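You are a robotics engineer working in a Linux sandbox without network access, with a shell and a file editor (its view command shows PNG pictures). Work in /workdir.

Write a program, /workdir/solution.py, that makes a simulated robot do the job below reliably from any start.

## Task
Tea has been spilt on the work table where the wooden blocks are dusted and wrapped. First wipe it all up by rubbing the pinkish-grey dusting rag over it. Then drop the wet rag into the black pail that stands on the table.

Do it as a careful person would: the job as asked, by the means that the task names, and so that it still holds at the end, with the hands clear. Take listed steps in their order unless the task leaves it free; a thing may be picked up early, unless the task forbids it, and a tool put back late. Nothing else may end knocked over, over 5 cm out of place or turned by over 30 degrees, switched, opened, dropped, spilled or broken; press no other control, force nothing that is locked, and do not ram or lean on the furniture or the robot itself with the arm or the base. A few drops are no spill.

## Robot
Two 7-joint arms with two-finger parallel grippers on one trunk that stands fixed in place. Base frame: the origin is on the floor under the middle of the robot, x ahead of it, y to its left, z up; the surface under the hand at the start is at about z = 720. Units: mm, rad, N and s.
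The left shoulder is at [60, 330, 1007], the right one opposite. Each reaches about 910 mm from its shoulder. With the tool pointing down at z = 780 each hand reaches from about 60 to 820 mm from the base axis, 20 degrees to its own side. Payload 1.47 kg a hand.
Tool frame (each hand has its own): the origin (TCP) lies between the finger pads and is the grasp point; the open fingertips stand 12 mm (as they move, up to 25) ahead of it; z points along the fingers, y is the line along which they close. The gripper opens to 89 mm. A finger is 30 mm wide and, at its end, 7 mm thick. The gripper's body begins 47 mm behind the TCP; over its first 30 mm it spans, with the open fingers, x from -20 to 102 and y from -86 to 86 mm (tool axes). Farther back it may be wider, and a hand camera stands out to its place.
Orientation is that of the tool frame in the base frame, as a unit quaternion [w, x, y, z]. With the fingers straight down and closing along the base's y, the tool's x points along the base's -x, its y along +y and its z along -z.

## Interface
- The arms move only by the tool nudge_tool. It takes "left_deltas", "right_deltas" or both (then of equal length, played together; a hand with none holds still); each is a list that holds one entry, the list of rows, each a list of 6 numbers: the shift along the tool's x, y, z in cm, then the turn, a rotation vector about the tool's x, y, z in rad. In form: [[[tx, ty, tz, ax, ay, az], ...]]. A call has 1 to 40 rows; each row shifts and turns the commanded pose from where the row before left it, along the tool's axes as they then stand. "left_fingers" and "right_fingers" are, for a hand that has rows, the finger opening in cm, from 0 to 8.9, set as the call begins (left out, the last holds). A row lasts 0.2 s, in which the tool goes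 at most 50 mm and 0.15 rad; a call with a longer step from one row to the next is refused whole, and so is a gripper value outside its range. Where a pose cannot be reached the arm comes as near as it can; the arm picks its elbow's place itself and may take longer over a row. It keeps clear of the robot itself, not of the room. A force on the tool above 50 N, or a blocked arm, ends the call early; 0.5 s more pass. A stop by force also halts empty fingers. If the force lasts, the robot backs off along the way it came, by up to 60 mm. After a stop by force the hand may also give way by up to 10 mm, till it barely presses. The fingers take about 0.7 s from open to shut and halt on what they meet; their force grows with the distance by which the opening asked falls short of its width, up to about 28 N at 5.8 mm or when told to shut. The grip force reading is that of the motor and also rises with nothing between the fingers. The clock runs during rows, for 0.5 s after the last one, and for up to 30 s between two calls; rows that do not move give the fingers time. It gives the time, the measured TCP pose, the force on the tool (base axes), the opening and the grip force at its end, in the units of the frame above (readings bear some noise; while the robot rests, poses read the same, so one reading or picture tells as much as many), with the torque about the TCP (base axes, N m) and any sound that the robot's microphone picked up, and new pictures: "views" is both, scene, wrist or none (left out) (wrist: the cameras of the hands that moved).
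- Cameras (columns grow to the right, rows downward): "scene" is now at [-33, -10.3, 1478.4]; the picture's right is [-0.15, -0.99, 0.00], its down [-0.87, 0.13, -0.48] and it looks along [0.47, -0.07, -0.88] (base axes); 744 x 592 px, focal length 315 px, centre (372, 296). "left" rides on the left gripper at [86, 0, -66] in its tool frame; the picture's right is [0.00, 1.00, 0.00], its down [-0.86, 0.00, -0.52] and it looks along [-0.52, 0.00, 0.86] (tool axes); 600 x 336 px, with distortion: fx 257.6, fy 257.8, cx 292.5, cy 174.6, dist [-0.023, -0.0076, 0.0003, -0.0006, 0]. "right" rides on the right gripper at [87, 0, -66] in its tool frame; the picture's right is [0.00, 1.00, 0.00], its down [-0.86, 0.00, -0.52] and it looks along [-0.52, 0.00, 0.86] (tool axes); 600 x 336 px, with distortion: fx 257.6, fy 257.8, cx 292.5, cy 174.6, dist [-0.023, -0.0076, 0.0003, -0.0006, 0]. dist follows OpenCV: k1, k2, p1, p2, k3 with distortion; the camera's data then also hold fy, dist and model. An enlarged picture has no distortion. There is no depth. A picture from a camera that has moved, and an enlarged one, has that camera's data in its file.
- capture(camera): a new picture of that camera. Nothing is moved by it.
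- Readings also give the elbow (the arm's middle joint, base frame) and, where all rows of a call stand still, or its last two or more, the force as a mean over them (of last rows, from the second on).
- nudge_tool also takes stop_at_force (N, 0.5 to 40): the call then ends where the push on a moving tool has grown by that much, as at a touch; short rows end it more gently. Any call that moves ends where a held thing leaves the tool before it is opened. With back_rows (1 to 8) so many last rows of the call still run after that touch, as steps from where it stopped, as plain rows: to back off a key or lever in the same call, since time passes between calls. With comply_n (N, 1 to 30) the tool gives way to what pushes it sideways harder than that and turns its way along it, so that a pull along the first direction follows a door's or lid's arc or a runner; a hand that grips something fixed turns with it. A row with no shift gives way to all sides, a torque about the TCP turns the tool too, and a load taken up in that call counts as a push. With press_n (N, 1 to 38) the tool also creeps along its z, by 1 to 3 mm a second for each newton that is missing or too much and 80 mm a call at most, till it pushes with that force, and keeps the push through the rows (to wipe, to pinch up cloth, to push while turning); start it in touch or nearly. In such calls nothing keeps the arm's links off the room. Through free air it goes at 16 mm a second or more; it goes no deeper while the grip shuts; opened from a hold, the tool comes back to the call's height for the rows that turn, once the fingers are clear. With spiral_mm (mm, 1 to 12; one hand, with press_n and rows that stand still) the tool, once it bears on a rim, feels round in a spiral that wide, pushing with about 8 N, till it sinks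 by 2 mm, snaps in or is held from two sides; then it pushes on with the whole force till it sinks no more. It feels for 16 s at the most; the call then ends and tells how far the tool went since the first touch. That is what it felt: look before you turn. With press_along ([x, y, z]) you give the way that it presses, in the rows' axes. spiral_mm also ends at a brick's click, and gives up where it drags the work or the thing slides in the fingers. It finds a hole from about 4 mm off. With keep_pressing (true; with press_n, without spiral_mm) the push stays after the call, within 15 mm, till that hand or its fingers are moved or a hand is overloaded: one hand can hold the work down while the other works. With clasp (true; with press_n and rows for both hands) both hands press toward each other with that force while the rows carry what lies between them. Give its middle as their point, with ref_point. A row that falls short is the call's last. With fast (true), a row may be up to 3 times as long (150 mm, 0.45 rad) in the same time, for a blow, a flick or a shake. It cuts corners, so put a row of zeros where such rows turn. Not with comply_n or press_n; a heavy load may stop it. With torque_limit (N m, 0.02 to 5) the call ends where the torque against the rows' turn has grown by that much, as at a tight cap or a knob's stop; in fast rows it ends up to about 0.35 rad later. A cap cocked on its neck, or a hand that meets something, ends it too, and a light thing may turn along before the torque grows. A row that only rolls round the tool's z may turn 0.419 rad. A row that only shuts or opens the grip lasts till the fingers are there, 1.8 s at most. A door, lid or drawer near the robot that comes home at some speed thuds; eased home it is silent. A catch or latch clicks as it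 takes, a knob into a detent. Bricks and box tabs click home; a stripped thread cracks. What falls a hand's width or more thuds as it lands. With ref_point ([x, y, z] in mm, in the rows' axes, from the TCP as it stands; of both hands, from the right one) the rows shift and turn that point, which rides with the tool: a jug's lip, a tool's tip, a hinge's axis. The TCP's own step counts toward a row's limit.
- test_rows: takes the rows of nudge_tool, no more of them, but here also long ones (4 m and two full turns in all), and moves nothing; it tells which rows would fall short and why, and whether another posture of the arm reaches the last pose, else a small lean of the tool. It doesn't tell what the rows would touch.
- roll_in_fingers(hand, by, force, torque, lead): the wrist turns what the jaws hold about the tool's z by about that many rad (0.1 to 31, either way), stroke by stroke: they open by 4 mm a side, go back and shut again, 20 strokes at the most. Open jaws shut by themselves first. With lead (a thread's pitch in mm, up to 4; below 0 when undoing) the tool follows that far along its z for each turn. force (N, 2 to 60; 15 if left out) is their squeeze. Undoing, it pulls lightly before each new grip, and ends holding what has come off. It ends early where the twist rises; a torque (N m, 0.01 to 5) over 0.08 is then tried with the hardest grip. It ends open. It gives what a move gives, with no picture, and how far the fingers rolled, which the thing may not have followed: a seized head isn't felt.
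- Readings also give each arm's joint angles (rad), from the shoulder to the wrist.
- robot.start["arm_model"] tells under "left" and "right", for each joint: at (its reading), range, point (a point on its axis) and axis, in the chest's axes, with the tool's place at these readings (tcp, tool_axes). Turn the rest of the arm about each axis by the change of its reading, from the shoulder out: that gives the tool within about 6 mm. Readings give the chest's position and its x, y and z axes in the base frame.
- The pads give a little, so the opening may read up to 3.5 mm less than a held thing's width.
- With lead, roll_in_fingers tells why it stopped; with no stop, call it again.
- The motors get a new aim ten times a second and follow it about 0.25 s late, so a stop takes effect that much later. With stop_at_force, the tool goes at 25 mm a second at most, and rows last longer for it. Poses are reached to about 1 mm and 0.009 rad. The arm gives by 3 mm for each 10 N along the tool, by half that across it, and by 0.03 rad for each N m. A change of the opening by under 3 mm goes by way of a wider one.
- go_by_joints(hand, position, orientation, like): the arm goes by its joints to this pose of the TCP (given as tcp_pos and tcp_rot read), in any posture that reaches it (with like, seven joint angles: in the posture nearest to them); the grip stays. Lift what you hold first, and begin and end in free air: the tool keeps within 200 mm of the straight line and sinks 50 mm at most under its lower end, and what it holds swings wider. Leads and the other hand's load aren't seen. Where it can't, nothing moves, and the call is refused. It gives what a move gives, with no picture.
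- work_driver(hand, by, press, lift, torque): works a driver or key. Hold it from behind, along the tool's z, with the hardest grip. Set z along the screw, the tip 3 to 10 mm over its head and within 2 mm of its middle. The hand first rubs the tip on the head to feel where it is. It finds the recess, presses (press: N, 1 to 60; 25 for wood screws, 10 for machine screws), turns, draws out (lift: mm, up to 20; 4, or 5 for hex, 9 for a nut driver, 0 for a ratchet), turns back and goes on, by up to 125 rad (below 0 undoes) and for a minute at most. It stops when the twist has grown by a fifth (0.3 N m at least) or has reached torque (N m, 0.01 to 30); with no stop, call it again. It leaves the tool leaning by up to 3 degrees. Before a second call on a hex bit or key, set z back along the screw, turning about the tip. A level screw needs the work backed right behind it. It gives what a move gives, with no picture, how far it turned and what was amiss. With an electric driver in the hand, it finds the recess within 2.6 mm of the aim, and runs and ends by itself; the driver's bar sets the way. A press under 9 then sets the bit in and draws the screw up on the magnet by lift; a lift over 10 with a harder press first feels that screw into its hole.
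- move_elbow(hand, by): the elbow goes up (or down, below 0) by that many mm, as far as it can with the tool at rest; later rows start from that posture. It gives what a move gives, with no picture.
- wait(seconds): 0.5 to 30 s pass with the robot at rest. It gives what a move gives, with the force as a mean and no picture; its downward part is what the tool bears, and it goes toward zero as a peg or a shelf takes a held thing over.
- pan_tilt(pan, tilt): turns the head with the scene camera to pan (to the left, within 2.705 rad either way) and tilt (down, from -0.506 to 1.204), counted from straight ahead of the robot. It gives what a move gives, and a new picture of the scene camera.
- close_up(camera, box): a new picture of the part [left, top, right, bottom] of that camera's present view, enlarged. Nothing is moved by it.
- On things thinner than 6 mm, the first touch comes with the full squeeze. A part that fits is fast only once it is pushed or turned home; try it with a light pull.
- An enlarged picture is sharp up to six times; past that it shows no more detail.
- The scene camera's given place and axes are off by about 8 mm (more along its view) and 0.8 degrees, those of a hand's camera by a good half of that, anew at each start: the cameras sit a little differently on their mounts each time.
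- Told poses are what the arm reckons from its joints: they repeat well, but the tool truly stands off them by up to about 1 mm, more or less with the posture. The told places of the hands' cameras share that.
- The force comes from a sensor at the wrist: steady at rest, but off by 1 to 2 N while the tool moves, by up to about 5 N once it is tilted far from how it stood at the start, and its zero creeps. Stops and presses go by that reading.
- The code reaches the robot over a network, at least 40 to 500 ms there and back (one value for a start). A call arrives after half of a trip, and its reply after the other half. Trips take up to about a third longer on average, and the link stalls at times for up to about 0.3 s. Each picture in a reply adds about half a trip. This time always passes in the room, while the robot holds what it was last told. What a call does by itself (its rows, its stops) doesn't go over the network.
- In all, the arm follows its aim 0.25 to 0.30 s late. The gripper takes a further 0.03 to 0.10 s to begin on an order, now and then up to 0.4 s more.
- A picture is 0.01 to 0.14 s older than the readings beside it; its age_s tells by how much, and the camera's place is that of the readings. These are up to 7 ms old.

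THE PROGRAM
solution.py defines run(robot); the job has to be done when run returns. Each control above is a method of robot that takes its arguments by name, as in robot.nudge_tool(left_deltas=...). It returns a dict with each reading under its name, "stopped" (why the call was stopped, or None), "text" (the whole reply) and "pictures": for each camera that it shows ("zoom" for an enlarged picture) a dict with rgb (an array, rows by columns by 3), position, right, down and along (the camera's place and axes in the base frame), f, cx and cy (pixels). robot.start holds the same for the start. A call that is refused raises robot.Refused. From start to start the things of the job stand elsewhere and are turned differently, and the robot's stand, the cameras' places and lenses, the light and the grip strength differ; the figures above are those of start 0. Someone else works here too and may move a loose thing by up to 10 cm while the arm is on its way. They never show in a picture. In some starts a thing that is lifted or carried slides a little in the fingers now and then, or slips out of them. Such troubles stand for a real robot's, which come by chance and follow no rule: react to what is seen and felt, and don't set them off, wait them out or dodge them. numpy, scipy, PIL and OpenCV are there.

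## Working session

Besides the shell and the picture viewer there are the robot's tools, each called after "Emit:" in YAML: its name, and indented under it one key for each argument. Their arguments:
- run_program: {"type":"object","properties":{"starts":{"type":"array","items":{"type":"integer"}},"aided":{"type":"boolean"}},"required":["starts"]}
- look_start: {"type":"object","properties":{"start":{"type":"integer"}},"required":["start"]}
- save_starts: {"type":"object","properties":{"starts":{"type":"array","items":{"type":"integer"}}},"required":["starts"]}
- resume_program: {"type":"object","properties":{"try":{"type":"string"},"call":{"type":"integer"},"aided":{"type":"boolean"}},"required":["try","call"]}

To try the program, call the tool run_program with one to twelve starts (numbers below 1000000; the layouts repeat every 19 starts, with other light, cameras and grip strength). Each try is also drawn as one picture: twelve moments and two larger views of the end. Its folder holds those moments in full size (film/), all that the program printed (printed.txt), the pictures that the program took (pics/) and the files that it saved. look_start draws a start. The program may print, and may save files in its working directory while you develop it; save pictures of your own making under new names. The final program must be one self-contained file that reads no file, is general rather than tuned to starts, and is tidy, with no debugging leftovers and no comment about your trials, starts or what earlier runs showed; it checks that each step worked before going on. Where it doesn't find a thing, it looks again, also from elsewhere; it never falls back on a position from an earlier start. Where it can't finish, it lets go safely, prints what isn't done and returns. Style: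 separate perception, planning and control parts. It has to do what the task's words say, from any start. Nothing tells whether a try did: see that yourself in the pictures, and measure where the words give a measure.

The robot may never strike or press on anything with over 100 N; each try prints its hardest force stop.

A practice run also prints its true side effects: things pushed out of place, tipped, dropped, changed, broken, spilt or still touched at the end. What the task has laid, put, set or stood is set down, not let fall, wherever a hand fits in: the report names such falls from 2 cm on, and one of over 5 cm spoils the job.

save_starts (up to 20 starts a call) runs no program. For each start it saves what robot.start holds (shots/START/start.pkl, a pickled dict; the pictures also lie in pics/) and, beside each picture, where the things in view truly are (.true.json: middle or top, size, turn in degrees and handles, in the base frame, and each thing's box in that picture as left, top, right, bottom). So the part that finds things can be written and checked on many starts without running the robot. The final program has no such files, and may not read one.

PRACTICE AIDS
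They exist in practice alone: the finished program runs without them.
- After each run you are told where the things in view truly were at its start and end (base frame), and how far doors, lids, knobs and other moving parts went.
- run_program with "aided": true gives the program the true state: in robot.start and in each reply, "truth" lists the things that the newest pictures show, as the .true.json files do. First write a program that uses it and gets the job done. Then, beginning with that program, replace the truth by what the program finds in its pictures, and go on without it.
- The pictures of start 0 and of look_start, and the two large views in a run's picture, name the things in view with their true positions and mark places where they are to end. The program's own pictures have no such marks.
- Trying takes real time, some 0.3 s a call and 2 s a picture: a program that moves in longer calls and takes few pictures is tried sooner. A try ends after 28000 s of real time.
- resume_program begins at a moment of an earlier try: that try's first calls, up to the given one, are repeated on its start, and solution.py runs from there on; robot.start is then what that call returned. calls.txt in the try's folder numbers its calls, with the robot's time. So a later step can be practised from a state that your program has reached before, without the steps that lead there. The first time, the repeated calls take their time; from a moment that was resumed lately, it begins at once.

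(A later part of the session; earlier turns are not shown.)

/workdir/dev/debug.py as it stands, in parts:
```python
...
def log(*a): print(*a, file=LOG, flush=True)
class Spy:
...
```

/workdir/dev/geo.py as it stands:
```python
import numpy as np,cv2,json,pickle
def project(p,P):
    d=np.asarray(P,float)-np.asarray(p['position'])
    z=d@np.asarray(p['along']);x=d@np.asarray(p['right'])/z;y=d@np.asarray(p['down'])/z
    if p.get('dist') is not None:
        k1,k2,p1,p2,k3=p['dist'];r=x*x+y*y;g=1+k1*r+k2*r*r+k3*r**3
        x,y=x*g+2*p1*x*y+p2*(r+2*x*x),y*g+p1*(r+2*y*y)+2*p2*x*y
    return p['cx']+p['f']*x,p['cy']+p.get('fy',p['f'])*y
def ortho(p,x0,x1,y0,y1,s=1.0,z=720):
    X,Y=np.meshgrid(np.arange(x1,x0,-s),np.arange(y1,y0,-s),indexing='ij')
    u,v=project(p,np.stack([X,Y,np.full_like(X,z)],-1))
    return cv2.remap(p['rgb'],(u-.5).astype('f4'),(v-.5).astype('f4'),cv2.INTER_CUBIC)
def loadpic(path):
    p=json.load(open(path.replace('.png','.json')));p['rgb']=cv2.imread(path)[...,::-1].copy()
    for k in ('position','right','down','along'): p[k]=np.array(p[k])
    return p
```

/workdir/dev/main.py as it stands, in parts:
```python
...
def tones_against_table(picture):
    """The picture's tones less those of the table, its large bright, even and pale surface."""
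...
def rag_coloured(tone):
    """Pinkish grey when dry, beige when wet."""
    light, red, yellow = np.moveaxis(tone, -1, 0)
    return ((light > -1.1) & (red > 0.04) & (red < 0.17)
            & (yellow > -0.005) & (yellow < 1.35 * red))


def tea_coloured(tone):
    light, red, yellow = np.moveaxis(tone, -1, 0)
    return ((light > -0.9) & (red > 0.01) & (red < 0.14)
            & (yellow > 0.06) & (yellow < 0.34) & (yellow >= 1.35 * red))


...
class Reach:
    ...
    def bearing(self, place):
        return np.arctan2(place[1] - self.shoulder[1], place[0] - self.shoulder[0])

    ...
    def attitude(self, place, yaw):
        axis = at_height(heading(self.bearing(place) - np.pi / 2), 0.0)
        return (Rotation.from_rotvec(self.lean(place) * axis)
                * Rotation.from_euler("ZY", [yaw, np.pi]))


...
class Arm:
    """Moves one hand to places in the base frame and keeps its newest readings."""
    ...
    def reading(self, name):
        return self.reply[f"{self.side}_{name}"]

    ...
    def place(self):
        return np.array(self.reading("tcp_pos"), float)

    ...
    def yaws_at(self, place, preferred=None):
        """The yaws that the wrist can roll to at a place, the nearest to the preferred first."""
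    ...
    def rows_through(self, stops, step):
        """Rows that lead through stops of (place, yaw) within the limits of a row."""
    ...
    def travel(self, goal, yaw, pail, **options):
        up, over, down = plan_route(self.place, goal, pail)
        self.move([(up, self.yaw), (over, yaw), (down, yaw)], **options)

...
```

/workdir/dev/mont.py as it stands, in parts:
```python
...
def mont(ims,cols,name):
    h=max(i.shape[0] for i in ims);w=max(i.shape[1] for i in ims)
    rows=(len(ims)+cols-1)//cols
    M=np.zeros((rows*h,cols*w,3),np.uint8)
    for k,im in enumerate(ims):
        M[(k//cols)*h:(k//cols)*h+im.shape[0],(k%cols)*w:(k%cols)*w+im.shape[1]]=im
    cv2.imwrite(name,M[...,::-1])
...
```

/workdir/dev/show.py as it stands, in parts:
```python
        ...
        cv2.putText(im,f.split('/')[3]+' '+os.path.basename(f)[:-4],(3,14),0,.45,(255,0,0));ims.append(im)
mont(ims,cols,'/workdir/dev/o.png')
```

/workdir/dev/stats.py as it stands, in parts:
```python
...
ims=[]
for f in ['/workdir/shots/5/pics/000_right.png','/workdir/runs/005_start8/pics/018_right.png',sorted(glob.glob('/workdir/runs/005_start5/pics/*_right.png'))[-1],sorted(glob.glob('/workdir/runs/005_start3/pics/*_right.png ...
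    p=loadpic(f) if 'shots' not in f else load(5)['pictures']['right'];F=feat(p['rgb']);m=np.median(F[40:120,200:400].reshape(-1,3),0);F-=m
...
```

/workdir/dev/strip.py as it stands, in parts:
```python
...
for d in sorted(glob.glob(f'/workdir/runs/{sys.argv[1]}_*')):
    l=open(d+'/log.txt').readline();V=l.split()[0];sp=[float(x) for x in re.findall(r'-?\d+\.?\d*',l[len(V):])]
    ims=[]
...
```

Emit:
run_program:
  starts: [2,4,7,9,10,12,13,14,16,18,20,8]

```text
start 2: the program ran to its end; ended at 265 s after 51 calls; force stops 0; side effects: none; picture: runs/007_start2/film.png
truly, at the start (base frame, mm): dusting rag middle [724.0, -294.0, 727.0], its own corners [[694.0, -341.0, 730.0], [671.0, -331.0, 722.0], [714.0, -273.0, 731.0], [701.0, -249.0, 721.0]], 32% lying open; black pail middle [423.0, 142.0, 830.0], turned 98.0 degrees
truly, at the end (base frame, mm): dusting rag middle [417.0, 142.0, 733.0], its own corners [[393.0, 111.0, 731.0], [365.0, 140.0, 726.0], [417.0, 159.0, 741.0], [395.0, 173.0, 732.0]], 22% lying open; black pail middle [421.0, 143.0, 830.0], turned 96.0 degrees
truly, parts that move: tape roll turns from 0 (shut) to 360 (open) degrees: 0 at the start, 0 to 0 on the way, 0 at the end; near storage box clip turns from 0 (shut) to 70 (open) degrees: 0 at the start, 0 to 0 on the way, 0 at the end; gift box lid turns from 0 (shut) to 100 (open) degrees: -0 at the start, -0 to -0 on the way, -0 at the end
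Done: the tea is wiped up and the rag is in the pail.

start 4: the program ran to its end; ended at 291 s after 57 calls; force stops 0; side effects: none; picture: runs/007_start4/film.png
truly, at the start (base frame, mm): dusting rag middle [674.0, -244.0, 727.0], its own corners [[644.0, -291.0, 730.0], [621.0, -281.0, 722.0], [664.0, -223.0, 731.0], [651.0, -199.0, 721.0]], 32% lying open; black pail middle [331.0, -28.0, 830.0], turned 128.0 degrees
truly, at the end (base frame, mm): dusting rag middle [314.0, -25.0, 732.0], its own corners [[295.0, -75.0, 725.0], [287.0, -55.0, 724.0], [300.0, -27.0, 739.0], [275.0, -9.0, 727.0]], 23% lying open; black pail middle [331.0, -28.0, 830.0], turned 128.0 degrees
truly, parts that move: tape roll turns from 0 (shut) to 360 (open) degrees: 0 at the start, 0 to 0 on the way, 0 at the end; near storage box clip turns from 0 (shut) to 70 (open) degrees: 0 at the start, 0 to 0 on the way, 0 at the end; gift box lid turns from 0 (shut) to 100 (open) degrees: -0 at the start, -0 to -0 on the way, -0 at the end
Done: the tea is wiped up and the rag is in the pail.

start 7: the program ran to its end; ended at 267 s after 51 calls; force stops 0; side effects: none; picture: runs/007_start7/film.png
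truly, at the start (base frame, mm): dusting rag middle [674.0, -344.0, 727.0], its own corners [[644.0, -391.0, 730.0], [621.0, -381.0, 722.0], [664.0, -323.0, 731.0], [651.0, -299.0, 721.0]], 32% lying open; black pail middle [362.0, 10.0, 830.0], turned 69.0 degrees
truly, at the end (base frame, mm): dusting rag middle [370.0, 16.0, 733.0], its own corners [[349.0, -45.0, 724.0], [333.0, -4.0, 729.0], [358.0, 13.0, 743.0], [341.0, 47.0, 734.0]], 23% lying open; black pail middle [362.0, 10.0, 830.0], turned 69.0 degrees
truly, parts that move: tape roll turns from 0 (shut) to 360 (open) degrees: 0 at the start, 0 to 0 on the way, 0 at the end; near storage box clip turns from 0 (shut) to 70 (open) degrees: 0 at the start, 0 to 0 on the way, 0 at the end; gift box lid turns from 0 (shut) to 100 (open) degrees: -0 at the start, -0 to -0 on the way, -0 at the end
Done: the tea is wiped up and the rag is in the pail.

start 9: the program ran to its end; ended at 113 s after 52 calls; force stops 0; side effects: rag was laid on the spill, not wiped over it; picture: runs/007_start9/film.png
truly, at the start (base frame, mm): dusting rag middle [674.0, -344.0, 727.0], its own corners [[644.0, -391.0, 730.0], [621.0, -381.0, 722.0], [664.0, -323.0, 731.0], [651.0, -299.0, 721.0]], 32% lying open; black pail middle [343.0, 9.0, 830.0], turned -6.0 degrees
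truly, at the end (base frame, mm): dusting rag middle [673.0, -342.0, 725.0], its own corners [[640.0, -389.0, 727.0], [620.0, -380.0, 723.0], [660.0, -323.0, 727.0], [649.0, -287.0, 721.0]], 33% lying open; black pail middle [343.0, 9.0, 830.0], turned -6.0 degrees
truly, parts that move: tape roll turns from 0 (shut) to 360 (open) degrees: 0 at the start, 0 to 0 on the way, 0 at the end
Stopped: the rag cannot be pinched.
Not done: the tea is not wiped up and the rag is not in the pail.

start 10: the program ran to its end; ended at 242 s after 50 calls; force stops 0; side effects: none; picture: runs/007_start10/film.png
truly, at the start (base frame, mm): dusting rag middle [674.0, -344.0, 727.0], its own corners [[644.0, -391.0, 730.0], [621.0, -381.0, 722.0], [664.0, -323.0, 731.0], [651.0, -299.0, 721.0]], 32% lying open; black pail middle [325.0, 37.0, 830.0], turned 154.0 degrees
truly, at the end (base frame, mm): dusting rag middle [327.0, 30.0, 733.0], its own corners [[305.0, -19.0, 724.0], [275.0, 42.0, 731.0], [322.0, 35.0, 736.0], [313.0, 67.0, 734.0]], 24% lying open; black pail middle [325.0, 37.0, 830.0], turned 154.0 degrees; foil wrapping sheet middle [360.0, 650.0, 721.0], its own corners [[288.0, 745.0, 721.0], [275.0, 566.0, 720.0], [434.0, 555.0, 720.0], [445.0, 733.0, 721.0]], 100% lying open
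truly, parts that move: tape roll turns from 0 (shut) to 360 (open) degrees: 0 at the start, 0 to 0 on the way, 0 at the end; near storage box clip turns from 0 (shut) to 70 (open) degrees: 0 at the start, 0 to 0 on the way, 0 at the end
Done: the tea is wiped up and the rag is in the pail.

start 12: the program ran to its end; ended at 236 s after 46 calls; force stops 0; side effects: none; picture: runs/007_start12/film.png
truly, at the start (base frame, mm): dusting rag middle [724.0, -294.0, 727.0], its own corners [[694.0, -341.0, 730.0], [671.0, -331.0, 722.0], [714.0, -273.0, 731.0], [701.0, -249.0, 721.0]], 32% lying open; black pail middle [415.0, 159.0, 830.0], turned -100.0 degrees
truly, at the end (base frame, mm): dusting rag middle [425.0, 158.0, 731.0], its own corners [[387.0, 119.0, 726.0], [384.0, 141.0, 725.0], [449.0, 192.0, 737.0], [411.0, 182.0, 738.0]], 27% lying open; black pail middle [415.0, 159.0, 830.0], turned -100.0 degrees
truly, parts that move: tape roll turns from 0 (shut) to 360 (open) degrees: 0 at the start, 0 to 0 on the way, 0 at the end; near storage box clip turns from 0 (shut) to 70 (open) degrees: 0 at the start, 0 to 0 on the way, 0 at the end; gift box lid turns from 0 (shut) to 100 (open) degrees: -0 at the start, -0 to -0 on the way, -0 at the end
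Done: the tea is wiped up and the rag is in the pail.

start 13: the program ran to its end; ended at 668 s after 137 calls; force stops 0; side effects: none; picture: runs/007_start13/film.png
truly, at the start (base frame, mm): dusting rag middle [674.0, -344.0, 727.0], its own corners [[644.0, -391.0, 730.0], [621.0, -381.0, 722.0], [664.0, -323.0, 731.0], [651.0, -299.0, 721.0]], 32% lying open; black pail middle [351.0, -112.0, 830.0], turned -129.0 degrees
truly, at the end (base frame, mm): dusting rag middle [353.0, -102.0, 733.0], its own corners [[368.0, -146.0, 724.0], [320.0, -128.0, 724.0], [341.0, -100.0, 737.0], [320.0, -82.0, 730.0]], 22% lying open; black pail middle [349.0, -104.0, 830.0], turned -131.0 degrees
truly, parts that move: tape roll turns from 0 (shut) to 360 (open) degrees: 0 at the start, 0 to 0 on the way, 0 at the end; near storage box clip turns from 0 (shut) to 70 (open) degrees: 0 at the start, 0 to 0 on the way, 0 at the end; gift box lid turns from 0 (shut) to 100 (open) degrees: -0 at the start, -0 to -0 on the way, -0 at the end
Not done: the tea is not wiped up.

start 14: the program ran to its end; ended at 839 s after 167 calls; force stops 0; side effects: none; picture: runs/007_start14/film.png
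truly, at the start (base frame, mm): dusting rag middle [724.0, -294.0, 727.0], its own corners [[694.0, -341.0, 730.0], [671.0, -331.0, 722.0], [714.0, -273.0, 731.0], [701.0, -249.0, 721.0]], 32% lying open; black pail middle [443.0, 55.0, 830.0], turned -2.0 degrees
truly, at the end (base frame, mm): dusting rag middle [444.0, 63.0, 734.0], its own corners [[404.0, 18.0, 725.0], [404.0, 55.0, 734.0], [454.0, 87.0, 739.0], [414.0, 77.0, 732.0]], 23% lying open; black pail middle [443.0, 55.0, 830.0], turned -2.0 degrees
truly, parts that move: tape roll turns from 0 (shut) to 360 (open) degrees: 0 at the start, 0 to 0 on the way, 0 at the end; near storage box clip turns from 0 (shut) to 70 (open) degrees: 0 at the start, 0 to 0 on the way, 0 at the end; gift box lid turns from 0 (shut) to 100 (open) degrees: -0 at the start, -0 to -0 on the way, -0 at the end
Not done: the tea is not wiped up.

start 16: the program ran to its end; ended at 262 s after 52 calls; force stops 0; side effects: none; picture: runs/007_start16/film.png
truly, at the start (base frame, mm): dusting rag middle [724.0, -344.0, 727.0], its own corners [[694.0, -391.0, 730.0], [671.0, -380.0, 722.0], [714.0, -323.0, 731.0], [701.0, -299.0, 721.0]], 32% lying open; black pail middle [370.0, -121.0, 830.0], turned -43.0 degrees
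truly, at the end (base frame, mm): dusting rag middle [381.0, -131.0, 734.0], its own corners [[363.0, -172.0, 724.0], [340.0, -164.0, 734.0], [368.0, -135.0, 732.0], [347.0, -120.0, 735.0]], 21% lying open; black pail middle [370.0, -123.0, 830.0], turned -43.0 degrees
truly, parts that move: tape roll turns from 0 (shut) to 360 (open) degrees: 0 at the start, 0 to 0 on the way, 0 at the end; near storage box clip turns from 0 (shut) to 70 (open) degrees: 0 at the start, 0 to 0 on the way, 0 at the end; gift box lid turns from 0 (shut) to 100 (open) degrees: -0 at the start, -0 to -0 on the way, -0 at the end
Done: the tea is wiped up and the rag is in the pail.

start 18: the program ran to its end; ended at 284 s after 53 calls; force stops 0; side effects: none; picture: runs/007_start18/film.png
truly, at the start (base frame, mm): dusting rag middle [674.0, -244.0, 727.0], its own corners [[644.0, -291.0, 730.0], [621.0, -281.0, 722.0], [664.0, -223.0, 731.0], [651.0, -199.0, 721.0]], 32% lying open; black pail middle [352.0, 99.0, 830.0], turned -86.0 degrees
truly, at the end (base frame, mm): dusting rag middle [367.0, 103.0, 733.0], its own corners [[332.0, 63.0, 727.0], [362.0, 76.0, 727.0], [342.0, 110.0, 735.0], [324.0, 157.0, 729.0]], 25% lying open; black pail middle [352.0, 99.0, 830.0], turned -86.0 degrees
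truly, parts that move: tape roll turns from 0 (shut) to 360 (open) degrees: 0 at the start, 0 to 0 on the way, 0 at the end; near storage box clip turns from 0 (shut) to 70 (open) degrees: 0 at the start, 0 to 0 on the way, 0 at the end
Done: the tea is wiped up and the rag is in the pail.

start 20: the program ran to its end; ended at 330 s after 61 calls; force stops 0; side effects: none; picture: runs/007_start20/film.png
truly, at the start (base frame, mm): dusting rag middle [674.0, -294.0, 727.0], its own corners [[644.0, -341.0, 730.0], [621.0, -330.0, 722.0], [664.0, -273.0, 731.0], [651.0, -249.0, 721.0]], 32% lying open; black pail middle [389.0, 216.0, 830.0], turned -7.0 degrees
truly, at the end (base frame, mm): dusting rag middle [683.0, -313.0, 733.0], its own corners [[653.0, -317.0, 727.0], [631.0, -309.0, 732.0], [675.0, -304.0, 735.0], [685.0, -285.0, 726.0]], 17% lying open; black pail middle [389.0, 216.0, 830.0], turned -7.0 degrees
truly, parts that move: tape roll turns from 0 (shut) to 360 (open) degrees: 0 at the start, 0 to 0 on the way, 0 at the end; near storage box clip turns from 0 (shut) to 70 (open) degrees: 0 at the start, 0 to 0 on the way, 0 at the end; gift box lid turns from 0 (shut) to 100 (open) degrees: -0 at the start, -0 to -0 on the way, -0 at the end
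Stopped: the hand does not get above the pail.
Not done: the rag is not in the pail.

start 8: the program ran to its end; ended at 245 s after 55 calls; force stops 0; side effects: none; picture: runs/007_start8/film.png
truly, at the start (base frame, mm): dusting rag middle [674.0, -294.0, 727.0], its own corners [[644.0, -341.0, 730.0], [621.0, -330.0, 722.0], [664.0, -273.0, 731.0], [651.0, -249.0, 721.0]], 32% lying open; black pail middle [332.0, 179.0, 830.0], turned 84.0 degrees
truly, at the end (base frame, mm): dusting rag middle [330.0, 191.0, 734.0], its own corners [[360.0, 163.0, 741.0], [325.0, 176.0, 727.0], [314.0, 210.0, 739.0], [293.0, 185.0, 738.0]], 19% lying open; black pail middle [332.0, 179.0, 830.0], turned 84.0 degrees
truly, parts that move: tape roll turns from 0 (shut) to 360 (open) degrees: 0 at the start, 0 to 0 on the way, 0 at the end; near storage box clip turns from 0 (shut) to 70 (open) degrees: 0 at the start, 0 to 0 on the way, 0 at the end; gift box lid turns from 0 (shut) to 100 (open) degrees: -0 at the start, -0 to -0 on the way, -0 at the end
Done: the tea is wiped up and the rag is in the pail.
```

```bash
cd /workdir; cat > dev/sum.py <<'E'
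import sys,glob,re
for d in sorted(glob.glob(f'/workdir/runs/{sys.argv[1]}_*'),key=lambda x:int(re.findall(r'\d+',x)[-1])):
    L=open(d+'/log.txt').read().split('\n')
    w=[l.split(' w ')[1].split()[0] for l in L if ' P ' in l]
    print(d.split('/')[-1][4:],*[l for l in L if l.startswith('OPEN')],'w',w[:1],w[-1:],'wet',[int(float(l.split()[5])) for l in L if l.startswith('INSP')],'yaw',[float(l.split()[3]) for l in L if l.startswith('RUB') and abs(float(l.split()[3]))>.1],[l for l in L if l.startswith('INPAIL')],'looks',sum(l.startswith('RAG') for l in L))
E
python3 dev/sum.py 007; sed -n 1,14p runs/007_start9/log.txt | cut -c1-130; tail -18 runs/007_start20/log.txt | cut -c1-260| head -9
```

```text
start2 OPENING 70.0 w ['4.4'] ['4.4'] wet [10384, 11848, 8552, 976, 0, 0] yaw [-0.26, -0.26, -0.26, -0.25, -0.26] ['INPAIL 4116.0'] looks 1
start4 OPENING 57.0 w ['5.5'] ['4.8'] wet [10176, 11680, 3360, 1544, 0, 0] yaw [-1.3, -1.31, -1.82, 2.89, -0.78] ['INPAIL 3060.0'] looks 2
start7 OPENING 70.0 w ['6.4'] ['6.4'] wet [9932, 11392, 7328, 3356, 0, 0] yaw [] ['INPAIL 4240.0'] looks 1
start8 OPENING 57.0 w ['3.6'] ['3.6'] wet [9732, 10964, 1616, 0, 0] yaw [-0.52, -0.27, -0.26, -0.26] ['INPAIL 3740.0'] looks 1
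start9 OPENING 44.0 w [] [] wet [] yaw [] [] looks 8
start10 OPENING 57.0 w ['4.7'] ['4.3'] wet [9404, 11564, 6644, 1308, 0, 0] yaw [] ['INPAIL 7424.0'] looks 1
start12 OPENING 44.0 w ['5.9'] ['3.5'] wet [9764, 9596, 1444, 0, 0] yaw [-0.26, -0.26, -0.26, -0.26] ['INPAIL 4372.0'] looks 1
start13 OPENING 44.0 w ['7.6'] ['4.8'] wet [10088, 10924, 2284, 308, 256, 0, 960, 2752, 2068, 1960, 2072, 1320, 1648, 1752, 1532, 1928, 1116, 1948, 1576] yaw [0.52, 0.25, 0.52, 0.79, 0.52, 0.26, 0.25, 0.25] ['INPAIL 3136.0'] looks 1
start14 OPENING 57.0 w ['4.5'] ['4.0'] wet [10628, 13040, 3808, 60, 136, 32, 492, 2064, 3804, 3372, 4072, 4340, 4860, 3596, 3872, 2860, 3088, 2324, 2088, 2100] yaw [-0.26, -0.27, -0.25, -2.61, -1.84, -0.26, -1.31, -1.31, -1.57, -0.79, -0.78, -0.52, -0.79, -0.79, -0.52, -0.78, -0.78, -1.05, -0.52] ['INPAIL 3600.0'] looks 1
start16 OPENING 70.0 w ['5.5'] ['5.1'] wet [10280, 12748, 10336, 5500, 0, 0] yaw [0.26, 0.26, 0.52] ['INPAIL 3184.0'] looks 1
start18 OPENING 70.0 w ['5.0'] ['5.0'] wet [9924, 11440, 11536, 6204, 0, 0] yaw [-0.53, -0.27, -0.26] ['INPAIL 5132.0'] looks 1
start20 OPENING 57.0 w ['6.0'] ['5.2'] wet [10520, 13008, 7632, 1924, 52, 0, 300, 0] yaw [] [] looks 1
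OPENING 44.0
  t 4.6 l 15 [298.7, 599.8, 1185.3] F [-0.1, 0.2, 0.2] w 88.8 0.1 q7 -2.325   
SURVEY [ 615.6 -182.3] 9956.0 [ 669.8 -346.1] [339.1   9.7]
  t 8.6 r 13 [609.3, -346.0, 948.8] F [0.0, 0.1, 0.1] w 88.8 0.1 q7 -2.793   
RAG [ 672.3 -345.7] 8104.0
  t 11.0 r 8 [672.2, -346.2, 809.8] F [0.1, 0.2, 0.1] w 44.4 0.1 q7 -2.723   
STAYED True [ 672.3 -345.1] 8456.0 yaw -0.0
  t 15.5 r 25 [673.0, -345.8, 747.2] F [0.7, -0.3, 2.3] w 44.4 0.0 q7 -2.681  stopped in row 19 (right hand): the force on the too
STAYED False [ 673.9 -297.8] 1036.0 yaw -0.0
  t 17.0 r 3 [672.6, -345.9, 794.2] F [-0.1, 0.2, 0.1] w 44.4 0.1 q7 -2.695   
  t 19.1 r 5 [672.6, -345.8, 794.2] F [-0.1, 0.0, 0.0] w 88.0 0.0 q7 -2.695   
  t 21.3 r 8 [613.3, -297.7, 949.6] F [0.1, 0.2, -0.4] w 88.0 0.0 q7 -2.695   
RAG [ 671.8 -345. ] 8144.0
  t 23.8 r 8 [672.4, -346.2, 810.2] F [0.0, 0.1, -0.1] w 44.4 0.0 q7 -2.707   
RUB 195 yaw -0.0 [ 544. -204.] [666. -64.]
  t 269.9 r 15 [547.0, -335.6, 967.4] F [0.3, 0.2, 0.0] w 5.2 27.5 q7 -2.463   
INSPECT 269.9 pass 6 wet 300.0 unchecked 0.0 pail [377.1 200.7]
  t 275.0 r 15 [732.0, -280.1, 784.6] F [0.1, 0.3, 0.0] w 4.8 27.8 q7 -2.604   
  t 278.2 r 19 [732.0, -279.8, 749.4] F [0.0, -0.1, 1.7] w 5.2 27.6 q7 -2.602  stopped in row 11 (right hand): the force on the tool changed by as mu 
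  t 283.2 r 20 [707.6, -284.8, 747.8] F [-3.6, 1.6, 8.1] w 5.2 27.6 q7 -2.536 P  
  t 288.3 r 20 [718.9, -271.0, 747.8] F [0.4, 3.7, 6.7] w 5.2 28.4 q7 -2.548 P  
RUB 40 yaw -0.0 [ 698. -292.] [ 736. -256.]
  t 292.5 r 16 [624.6, -435.2, 967.6] F [0.0, 0.3, -0.1] w 4.8 28.4 q7 -2.742   
```

```bash
cd /workdir; tail -13 runs/007_start20/log.txt | cut -c1-160|head -0; grep -B1 -h "^PAIL" runs/007_start20/log.txt runs/007_start2/log.txt| cut -c1-260; tail -7 runs/007_start2/log.txt | head -3| cut -c1-200; cat > dev/strip2.py <<'E'
import sys,glob,re,os
from geo import *;from mont import mont
rows=[];n=int(sys.argv[1]);S=float(os.environ.get('S',2))
for d in sys.argv[2:]:
  for d in sorted(glob.glob('/workdir/runs/'+d)):
    l=[l for l in open(d+'/log.txt') if l.startswith('SURVEY')][0];sp=[float(x) for x in re.findall(r'-?\d+\.?\d*',l)]
    ims=[]
    for f in sorted(glob.glob(d+'/pics/*_right.png'))[1:]:
        p=loadpic(f)
        if not(os.path.exists(f.replace('right','scene')) and p['position'][2]<1060): continue
        im=ortho(p,sp[0]-190,sp[0]+190,sp[1]-190,sp[1]+190,S);cv2.putText(im,d.split('start')[1]+' '+f[-13:-10],(2,12),0,.45,(255,0,0));ims.append(im)
    ims+=[ims[0]*0]*(-len(ims)%n);rows+=ims
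mont(rows,n,'/workdir/dev/o.png')
E
python3 dev/strip2.py 10 007_start13 007_start14 007_start20 007_start4
```

```text
  t 247.2 r 23 [411.9, 144.0, 1067.1] F [0.3, 0.5, -0.2] w 4.4 28.2 q7 -1.712   
PAIL [416.9 142.2]
--
  t 259.6 r 7 [410.1, 142.0, 1069.9] F [0.6, 0.3, 0.1] w 87.6 0.0 q7 -1.723   
PAIL [415.1 143.2]
  t 249.9 r 4 [416.6, 141.9, 985.1] F [0.5, 0.4, -0.3] w 4.4 27.9 q7 -1.7   
  t 254.2 r 17 [416.4, 142.4, 920.6] F [0.7, 0.6, -0.1] w 4.4 27.4 q7 -1.669   
  t 257.4 r 5 [416.9, 142.8, 920.9] F [0.4, 0.5, 0.3] w 87.6 0.0 q7 -1.667   
```

View /workdir/dev/o.png

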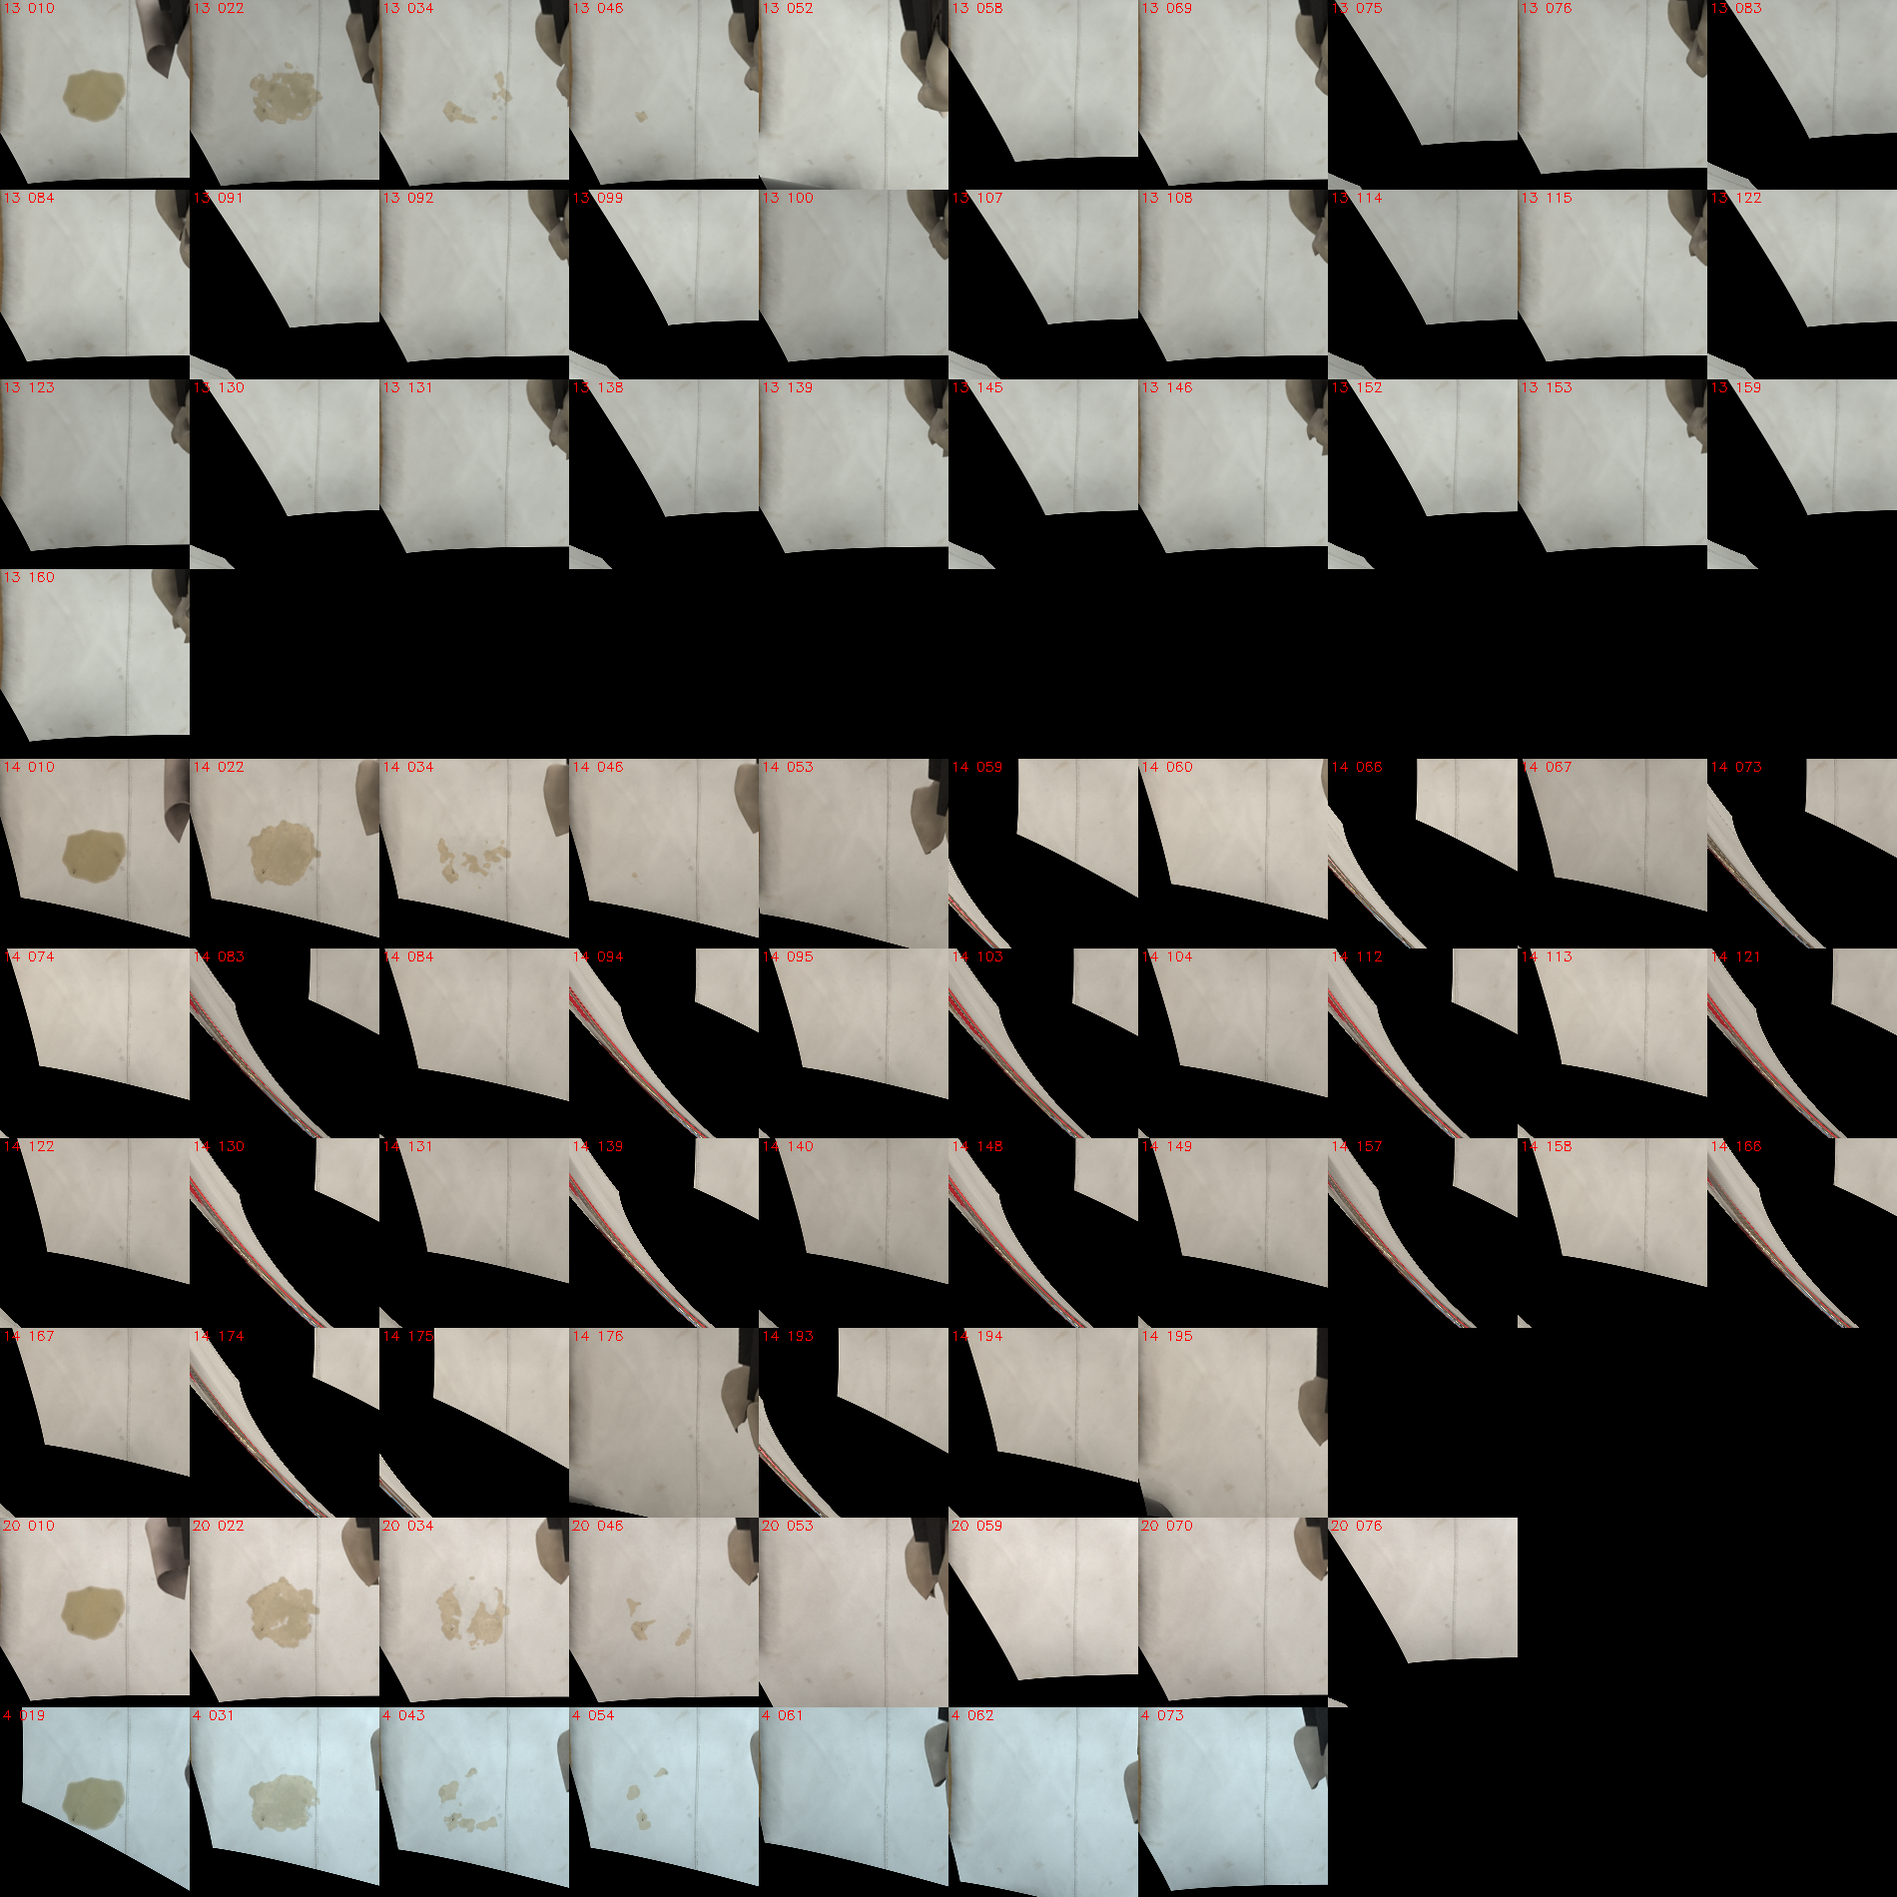

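```bash
cd /workdir; grep -h "^INSP" runs/007_start13/log.txt | sed 's/.*pail//' | tr '\n' ' '; echo; grep -h "^INSP" runs/007_start2/log.txt | sed 's/.*pail//' | tr '\n' ' '; echo; sed -n 3,16p runs/007_start4/log.txt | cut -c1-100; tail -8 runs/007_start20/log.txt | head -4 | cut -c1-200; cd dev; cat > t2.py <<'E'
from main import *;from geo import loadpic;from mont import mont
import glob
ims=[]
for f in ['13/pics/075','14/pics/083','9/pics/005']:
    f=sorted(glob.glob('/workdir/runs/007_start'+f[:-1]+'*_right.png'))[-1] if f[0]=='9' and 0 else '/workdir/runs/007_start'+f+'_right.png'
    if '9/pics' in f: f=[g for g in sorted(glob.glob('/workdir/runs/007_start9/pics/*_right.png')) if loadpic(g)['position'][2]<830][0]
    p=loadpic(f);t=tones_against_table(p);o=p['rgb'].copy();o[rag_coloured(t)]=(255,0,255);o[tea_coloured(t)]=(255,255,0)
    ims+=[cv2.resize(x,(450,252)) for x in (p['rgb'],o)]
for f in ('20','2'):
    for c in ('scene','right'):
        L=sorted(glob.glob(f'/workdir/runs/007_start{f}/pics/*_{c}.png'));im=loadpic(L[-1 if c=='scene' else -2])['rgb']
        ims.append(cv2.resize(im[:416],(450,252)))
mont(ims,4,'o.png')
E
python3 t2.py
```

```text
 [355.6 -99.2]  [355.3 -98.2]  [355.3 -98.2]  [355.3 -98.2]  [355.3 -98.2]  [355. -99.]  [355. -99.]  [ 355. -100.]  [355.2 -99.6]  [ 355. -100.]  [353.6 -95.2]  [353.6 -95.2]  [353.6 -95.2]  [353.6 -95.2]  [354.  -94.3]  [354.  -94.3]  [353.6 -93.2]  [353. -93.]  [353.3 -92.3] 
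 [413.6 142. ]  [413.6 142. ]  [413.6 142. ]  [414. 142.]  [413.6 142. ]  [413.6 142.9] 
SURVEY [609.3 -83.4] 10440.0 [ 665.  -249.4] [313.  -15.8]
  t 9.9 r 13 [605.6, -249.1, 949.6] F [0.1, 0.2, -0.2] w 88.8 0.0 q7 -3.06   
RAG [ 665.3 -246.7] 8384.0
  t 13.3 r 9 [665.4, -246.8, 809.9] F [0.2, 0.1, 0.0] w 57.0 0.0 q7 -2.876   
STAYED True [ 666.  -244.3] 8884.0 yaw -0.26
  t 18.1 r 25 [666.1, -245.9, 744.9] F [0.4, 0.6, 1.1] w 57.4 0.6 q7 -2.887  stopped in row 19 (righ
STAYED False [ 669.2 -192.7] 1100.0 yaw -0.26
  t 20.2 r 3 [665.8, -245.8, 794.6] F [0.4, 0.1, -0.3] w 57.0 0.0 q7 -2.864   
  t 22.4 r 5 [665.9, -245.8, 794.7] F [0.3, 0.2, -0.1] w 88.1 0.1 q7 -2.864   
  t 24.9 r 8 [609.7, -193.0, 948.8] F [0.0, 0.3, -0.2] w 88.1 0.0 q7 -2.698   
RAG [ 664.2 -244.1] 8420.0
  t 27.6 r 8 [663.9, -244.6, 810.3] F [0.4, 0.3, -0.1] w 57.0 0.1 q7 -2.855   
STAYED True [ 665.5 -243.4] 8996.0 yaw -0.26
  t 32.5 r 26 [664.2, -243.7, 744.7] F [0.5, 0.4, 1.3] w 57.4 0.3 q7 -2.878  stopped in row 19 (righ
  t 299.4 r 29 [422.5, 88.7, 1071.9] F [0.1, 0.1, 0.0] w 4.8 28.3 q7 -1.843   
  t 302.2 r 8 [423.1, 88.6, 1072.6] F [0.0, 0.3, -0.1] w 4.8 27.8 q7 -1.822   
  t 304.9 r 8 [423.8, 88.5, 1073.5] F [0.2, 0.2, 0.0] w 4.8 27.6 q7 -1.824   
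  t 307.8 r 8 [423.9, 88.2, 1073.3] F [0.1, 0.0, 0.1] w 4.8 27.5 q7 -1.815   
```

View /workdir/dev/o.png

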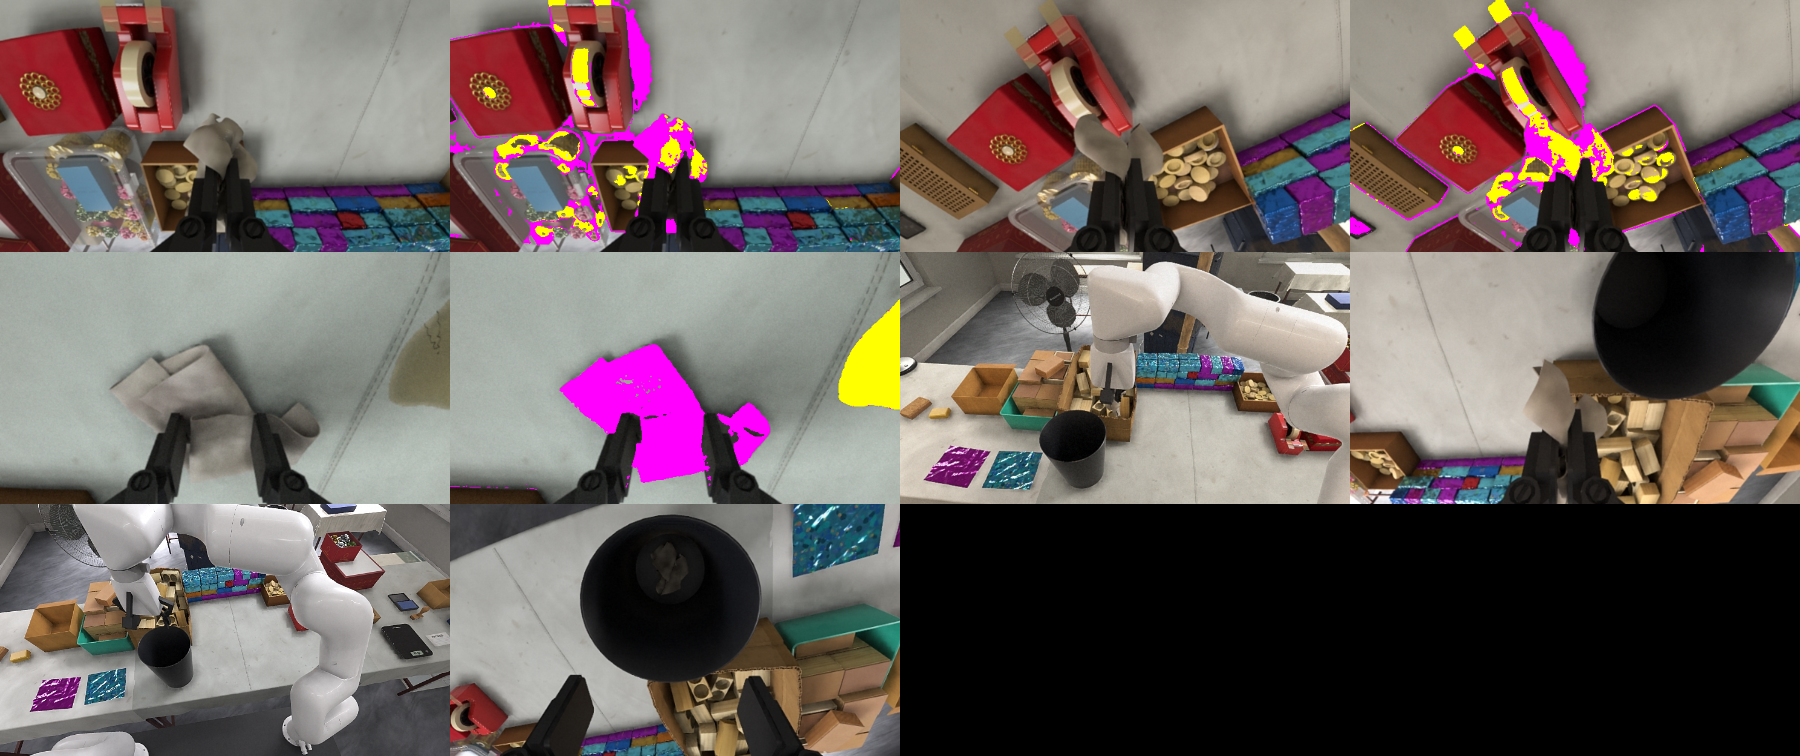

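```bash
cd /workdir; grep -h "^RUB" runs/007_start13/log.txt | tr '\n' ';' | sed 's/  */ /g'; echo; grep -h "^RUB\|^INSP\|^PAIL" runs/007_start16/log.txt | sed 's/INSP.*pail//' | tr '\n' ';'
cat > dev/exp5.py <<'E'
def run(robot):
    robot=Spy(robot)
    a=Arm(robot,'right');l=Arm(robot,'left');pail=np.array([389.,216])
    aside=np.array([300.,600,l.place[2]]);l.travel(aside,l.yaws_at(aside,l.reach.bearing(aside))[0],pail)
    def go(p,yaw,**k):
        p=np.array(p,float);a.travel(p,a.yaws_at(p,yaw)[0],pail,**k);log('J',p,a.place-p,round(a.yaw,2),a.reading('joint angles'),a.reading('elbow'))
    go([674,-294,800],0);go([550,-330,970],0)
    r=robot.test_rows(right_deltas=[a.rows_through([(np.array([389,216,1070.]),0)],45)]);log('J',{k:v for k,v in r.items()})
    go([389,216,1070],0)
    go(robot.start['right_tcp_pos'],0)
    p=np.array([560,-330,1100.])
    a.reply=robot.go_by_joints(hand='right',position=p.tolist(),orientation=np.roll(a.reach.attitude(p,np.pi).as_quat(),1).tolist(),like=[0,.3,0,1.8,0,1.5,0])
    log('J',a.reply['time_s'],a.reply['stopped'],a.place,a.reading('joint angles'),a.reading('elbow'))
    robot.capture(camera='right')
    go([734,-294,950],np.pi,views='both');go([674,-294,800],np.pi);go([670,-330,970],np.pi,views='wrist');go([610,-130,790],np.pi,views='scene');go([389,216,1070],np.pi+1,views='both');go([389,316,1070],np.pi+1);go([300,-130,1070],np.pi+.6);go([800,-350,900],np.pi,views='scene');go([330,-280,1150],np.pi)
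E
cat dev/main.py dev/debug.py dev/exp5.py > solution.py
```

```text
RUB 140 yaw 0.52 [ 594. -206.] [ 634. -154.];RUB 140 yaw 0.25 [ 584. -214.] [ 642. -144.];RUB 140 yaw 0.52 [ 574. -230.] [ 652. -134.];RUB 40 yaw 0.79 [ 560. -154.] [ 586. -118.];RUB 40 yaw 0.0 [ 666. -302.] [ 700. -268.];RUB 179 yaw 0.52 [ 558. -250.] [ 670. -114.];RUB 41 yaw 0.01 [ 676. -382.] [ 758. -304.];RUB 103 yaw 0.26 [ 640. -392.] [ 802. -286.];RUB 92 yaw 0.25 [ 640. -396.] [ 800. -298.];RUB 96 yaw 0.0 [ 654. -392.] [ 806. -284.];RUB 105 yaw 0.0 [ 652. -398.] [ 812. -280.];RUB 78 yaw 0.25 [ 652. -396.] [ 802. -290.];RUB 84 yaw 0.0 [ 646. -406.] [ 808. -284.];RUB 85 yaw -0.0 [ 646. -404.] [ 808. -282.];RUB 87 yaw 0.0 [ 642. -390.] [ 806. -280.];RUB 88 yaw 0.01 [ 646. -386.] [ 806. -276.];RUB 82 yaw 0.0 [ 650. -398.] [ 800. -284.];RUB 96 yaw 0.01 [ 652. -406.] [ 810. -282.];
 [ 366. -116.];RUB 140 yaw 0.26 [ 636. -208.] [ 676. -162.]; [ 364.2 -114.2];RUB 140 yaw 0.26 [ 624. -222.] [ 684. -148.]; [ 364.2 -114.2];RUB 140 yaw 0.0 [ 618. -238.] [ 692. -138.]; [ 364.2 -114.2];RUB 141 yaw 0.52 [ 586. -258.] [ 696. -106.]; [ 364.2 -114.2];RUB 193 yaw 0.0 [ 596. -256.] [ 716. -118.]; [ 364.2 -114.2];PAIL [ 374.7 -126.9];PAIL [ 375.  -126.5];
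```

Emit:
run_program:
  starts: [20]
  aided: true

```text
start 20: the program ran to its end; ended at 57 s after 17 calls; force stops 0; side effects: none; picture: runs/008_start20/film.png
truly, at the start (base frame, mm): dusting rag middle [674.0, -294.0, 727.0], its own corners [[644.0, -341.0, 730.0], [621.0, -330.0, 722.0], [664.0, -273.0, 731.0], [651.0, -249.0, 721.0]], 32% lying open; black pail middle [389.0, 216.0, 830.0], turned -7.0 degrees
truly, at the end (base frame, mm): dusting rag middle [674.0, -294.0, 727.0], its own corners [[644.0, -341.0, 730.0], [621.0, -330.0, 722.0], [664.0, -273.0, 731.0], [651.0, -249.0, 721.0]], 32% lying open; black pail middle [389.0, 216.0, 830.0], turned -7.0 degrees
truly, parts that move: tape roll turns from 0 (shut) to 360 (open) degrees: 0 at the start, 0 to 0 on the way, 0 at the end; near storage box clip turns from 0 (shut) to 70 (open) degrees: 0 at the start, 0 to 0 on the way, 0 at the end
```

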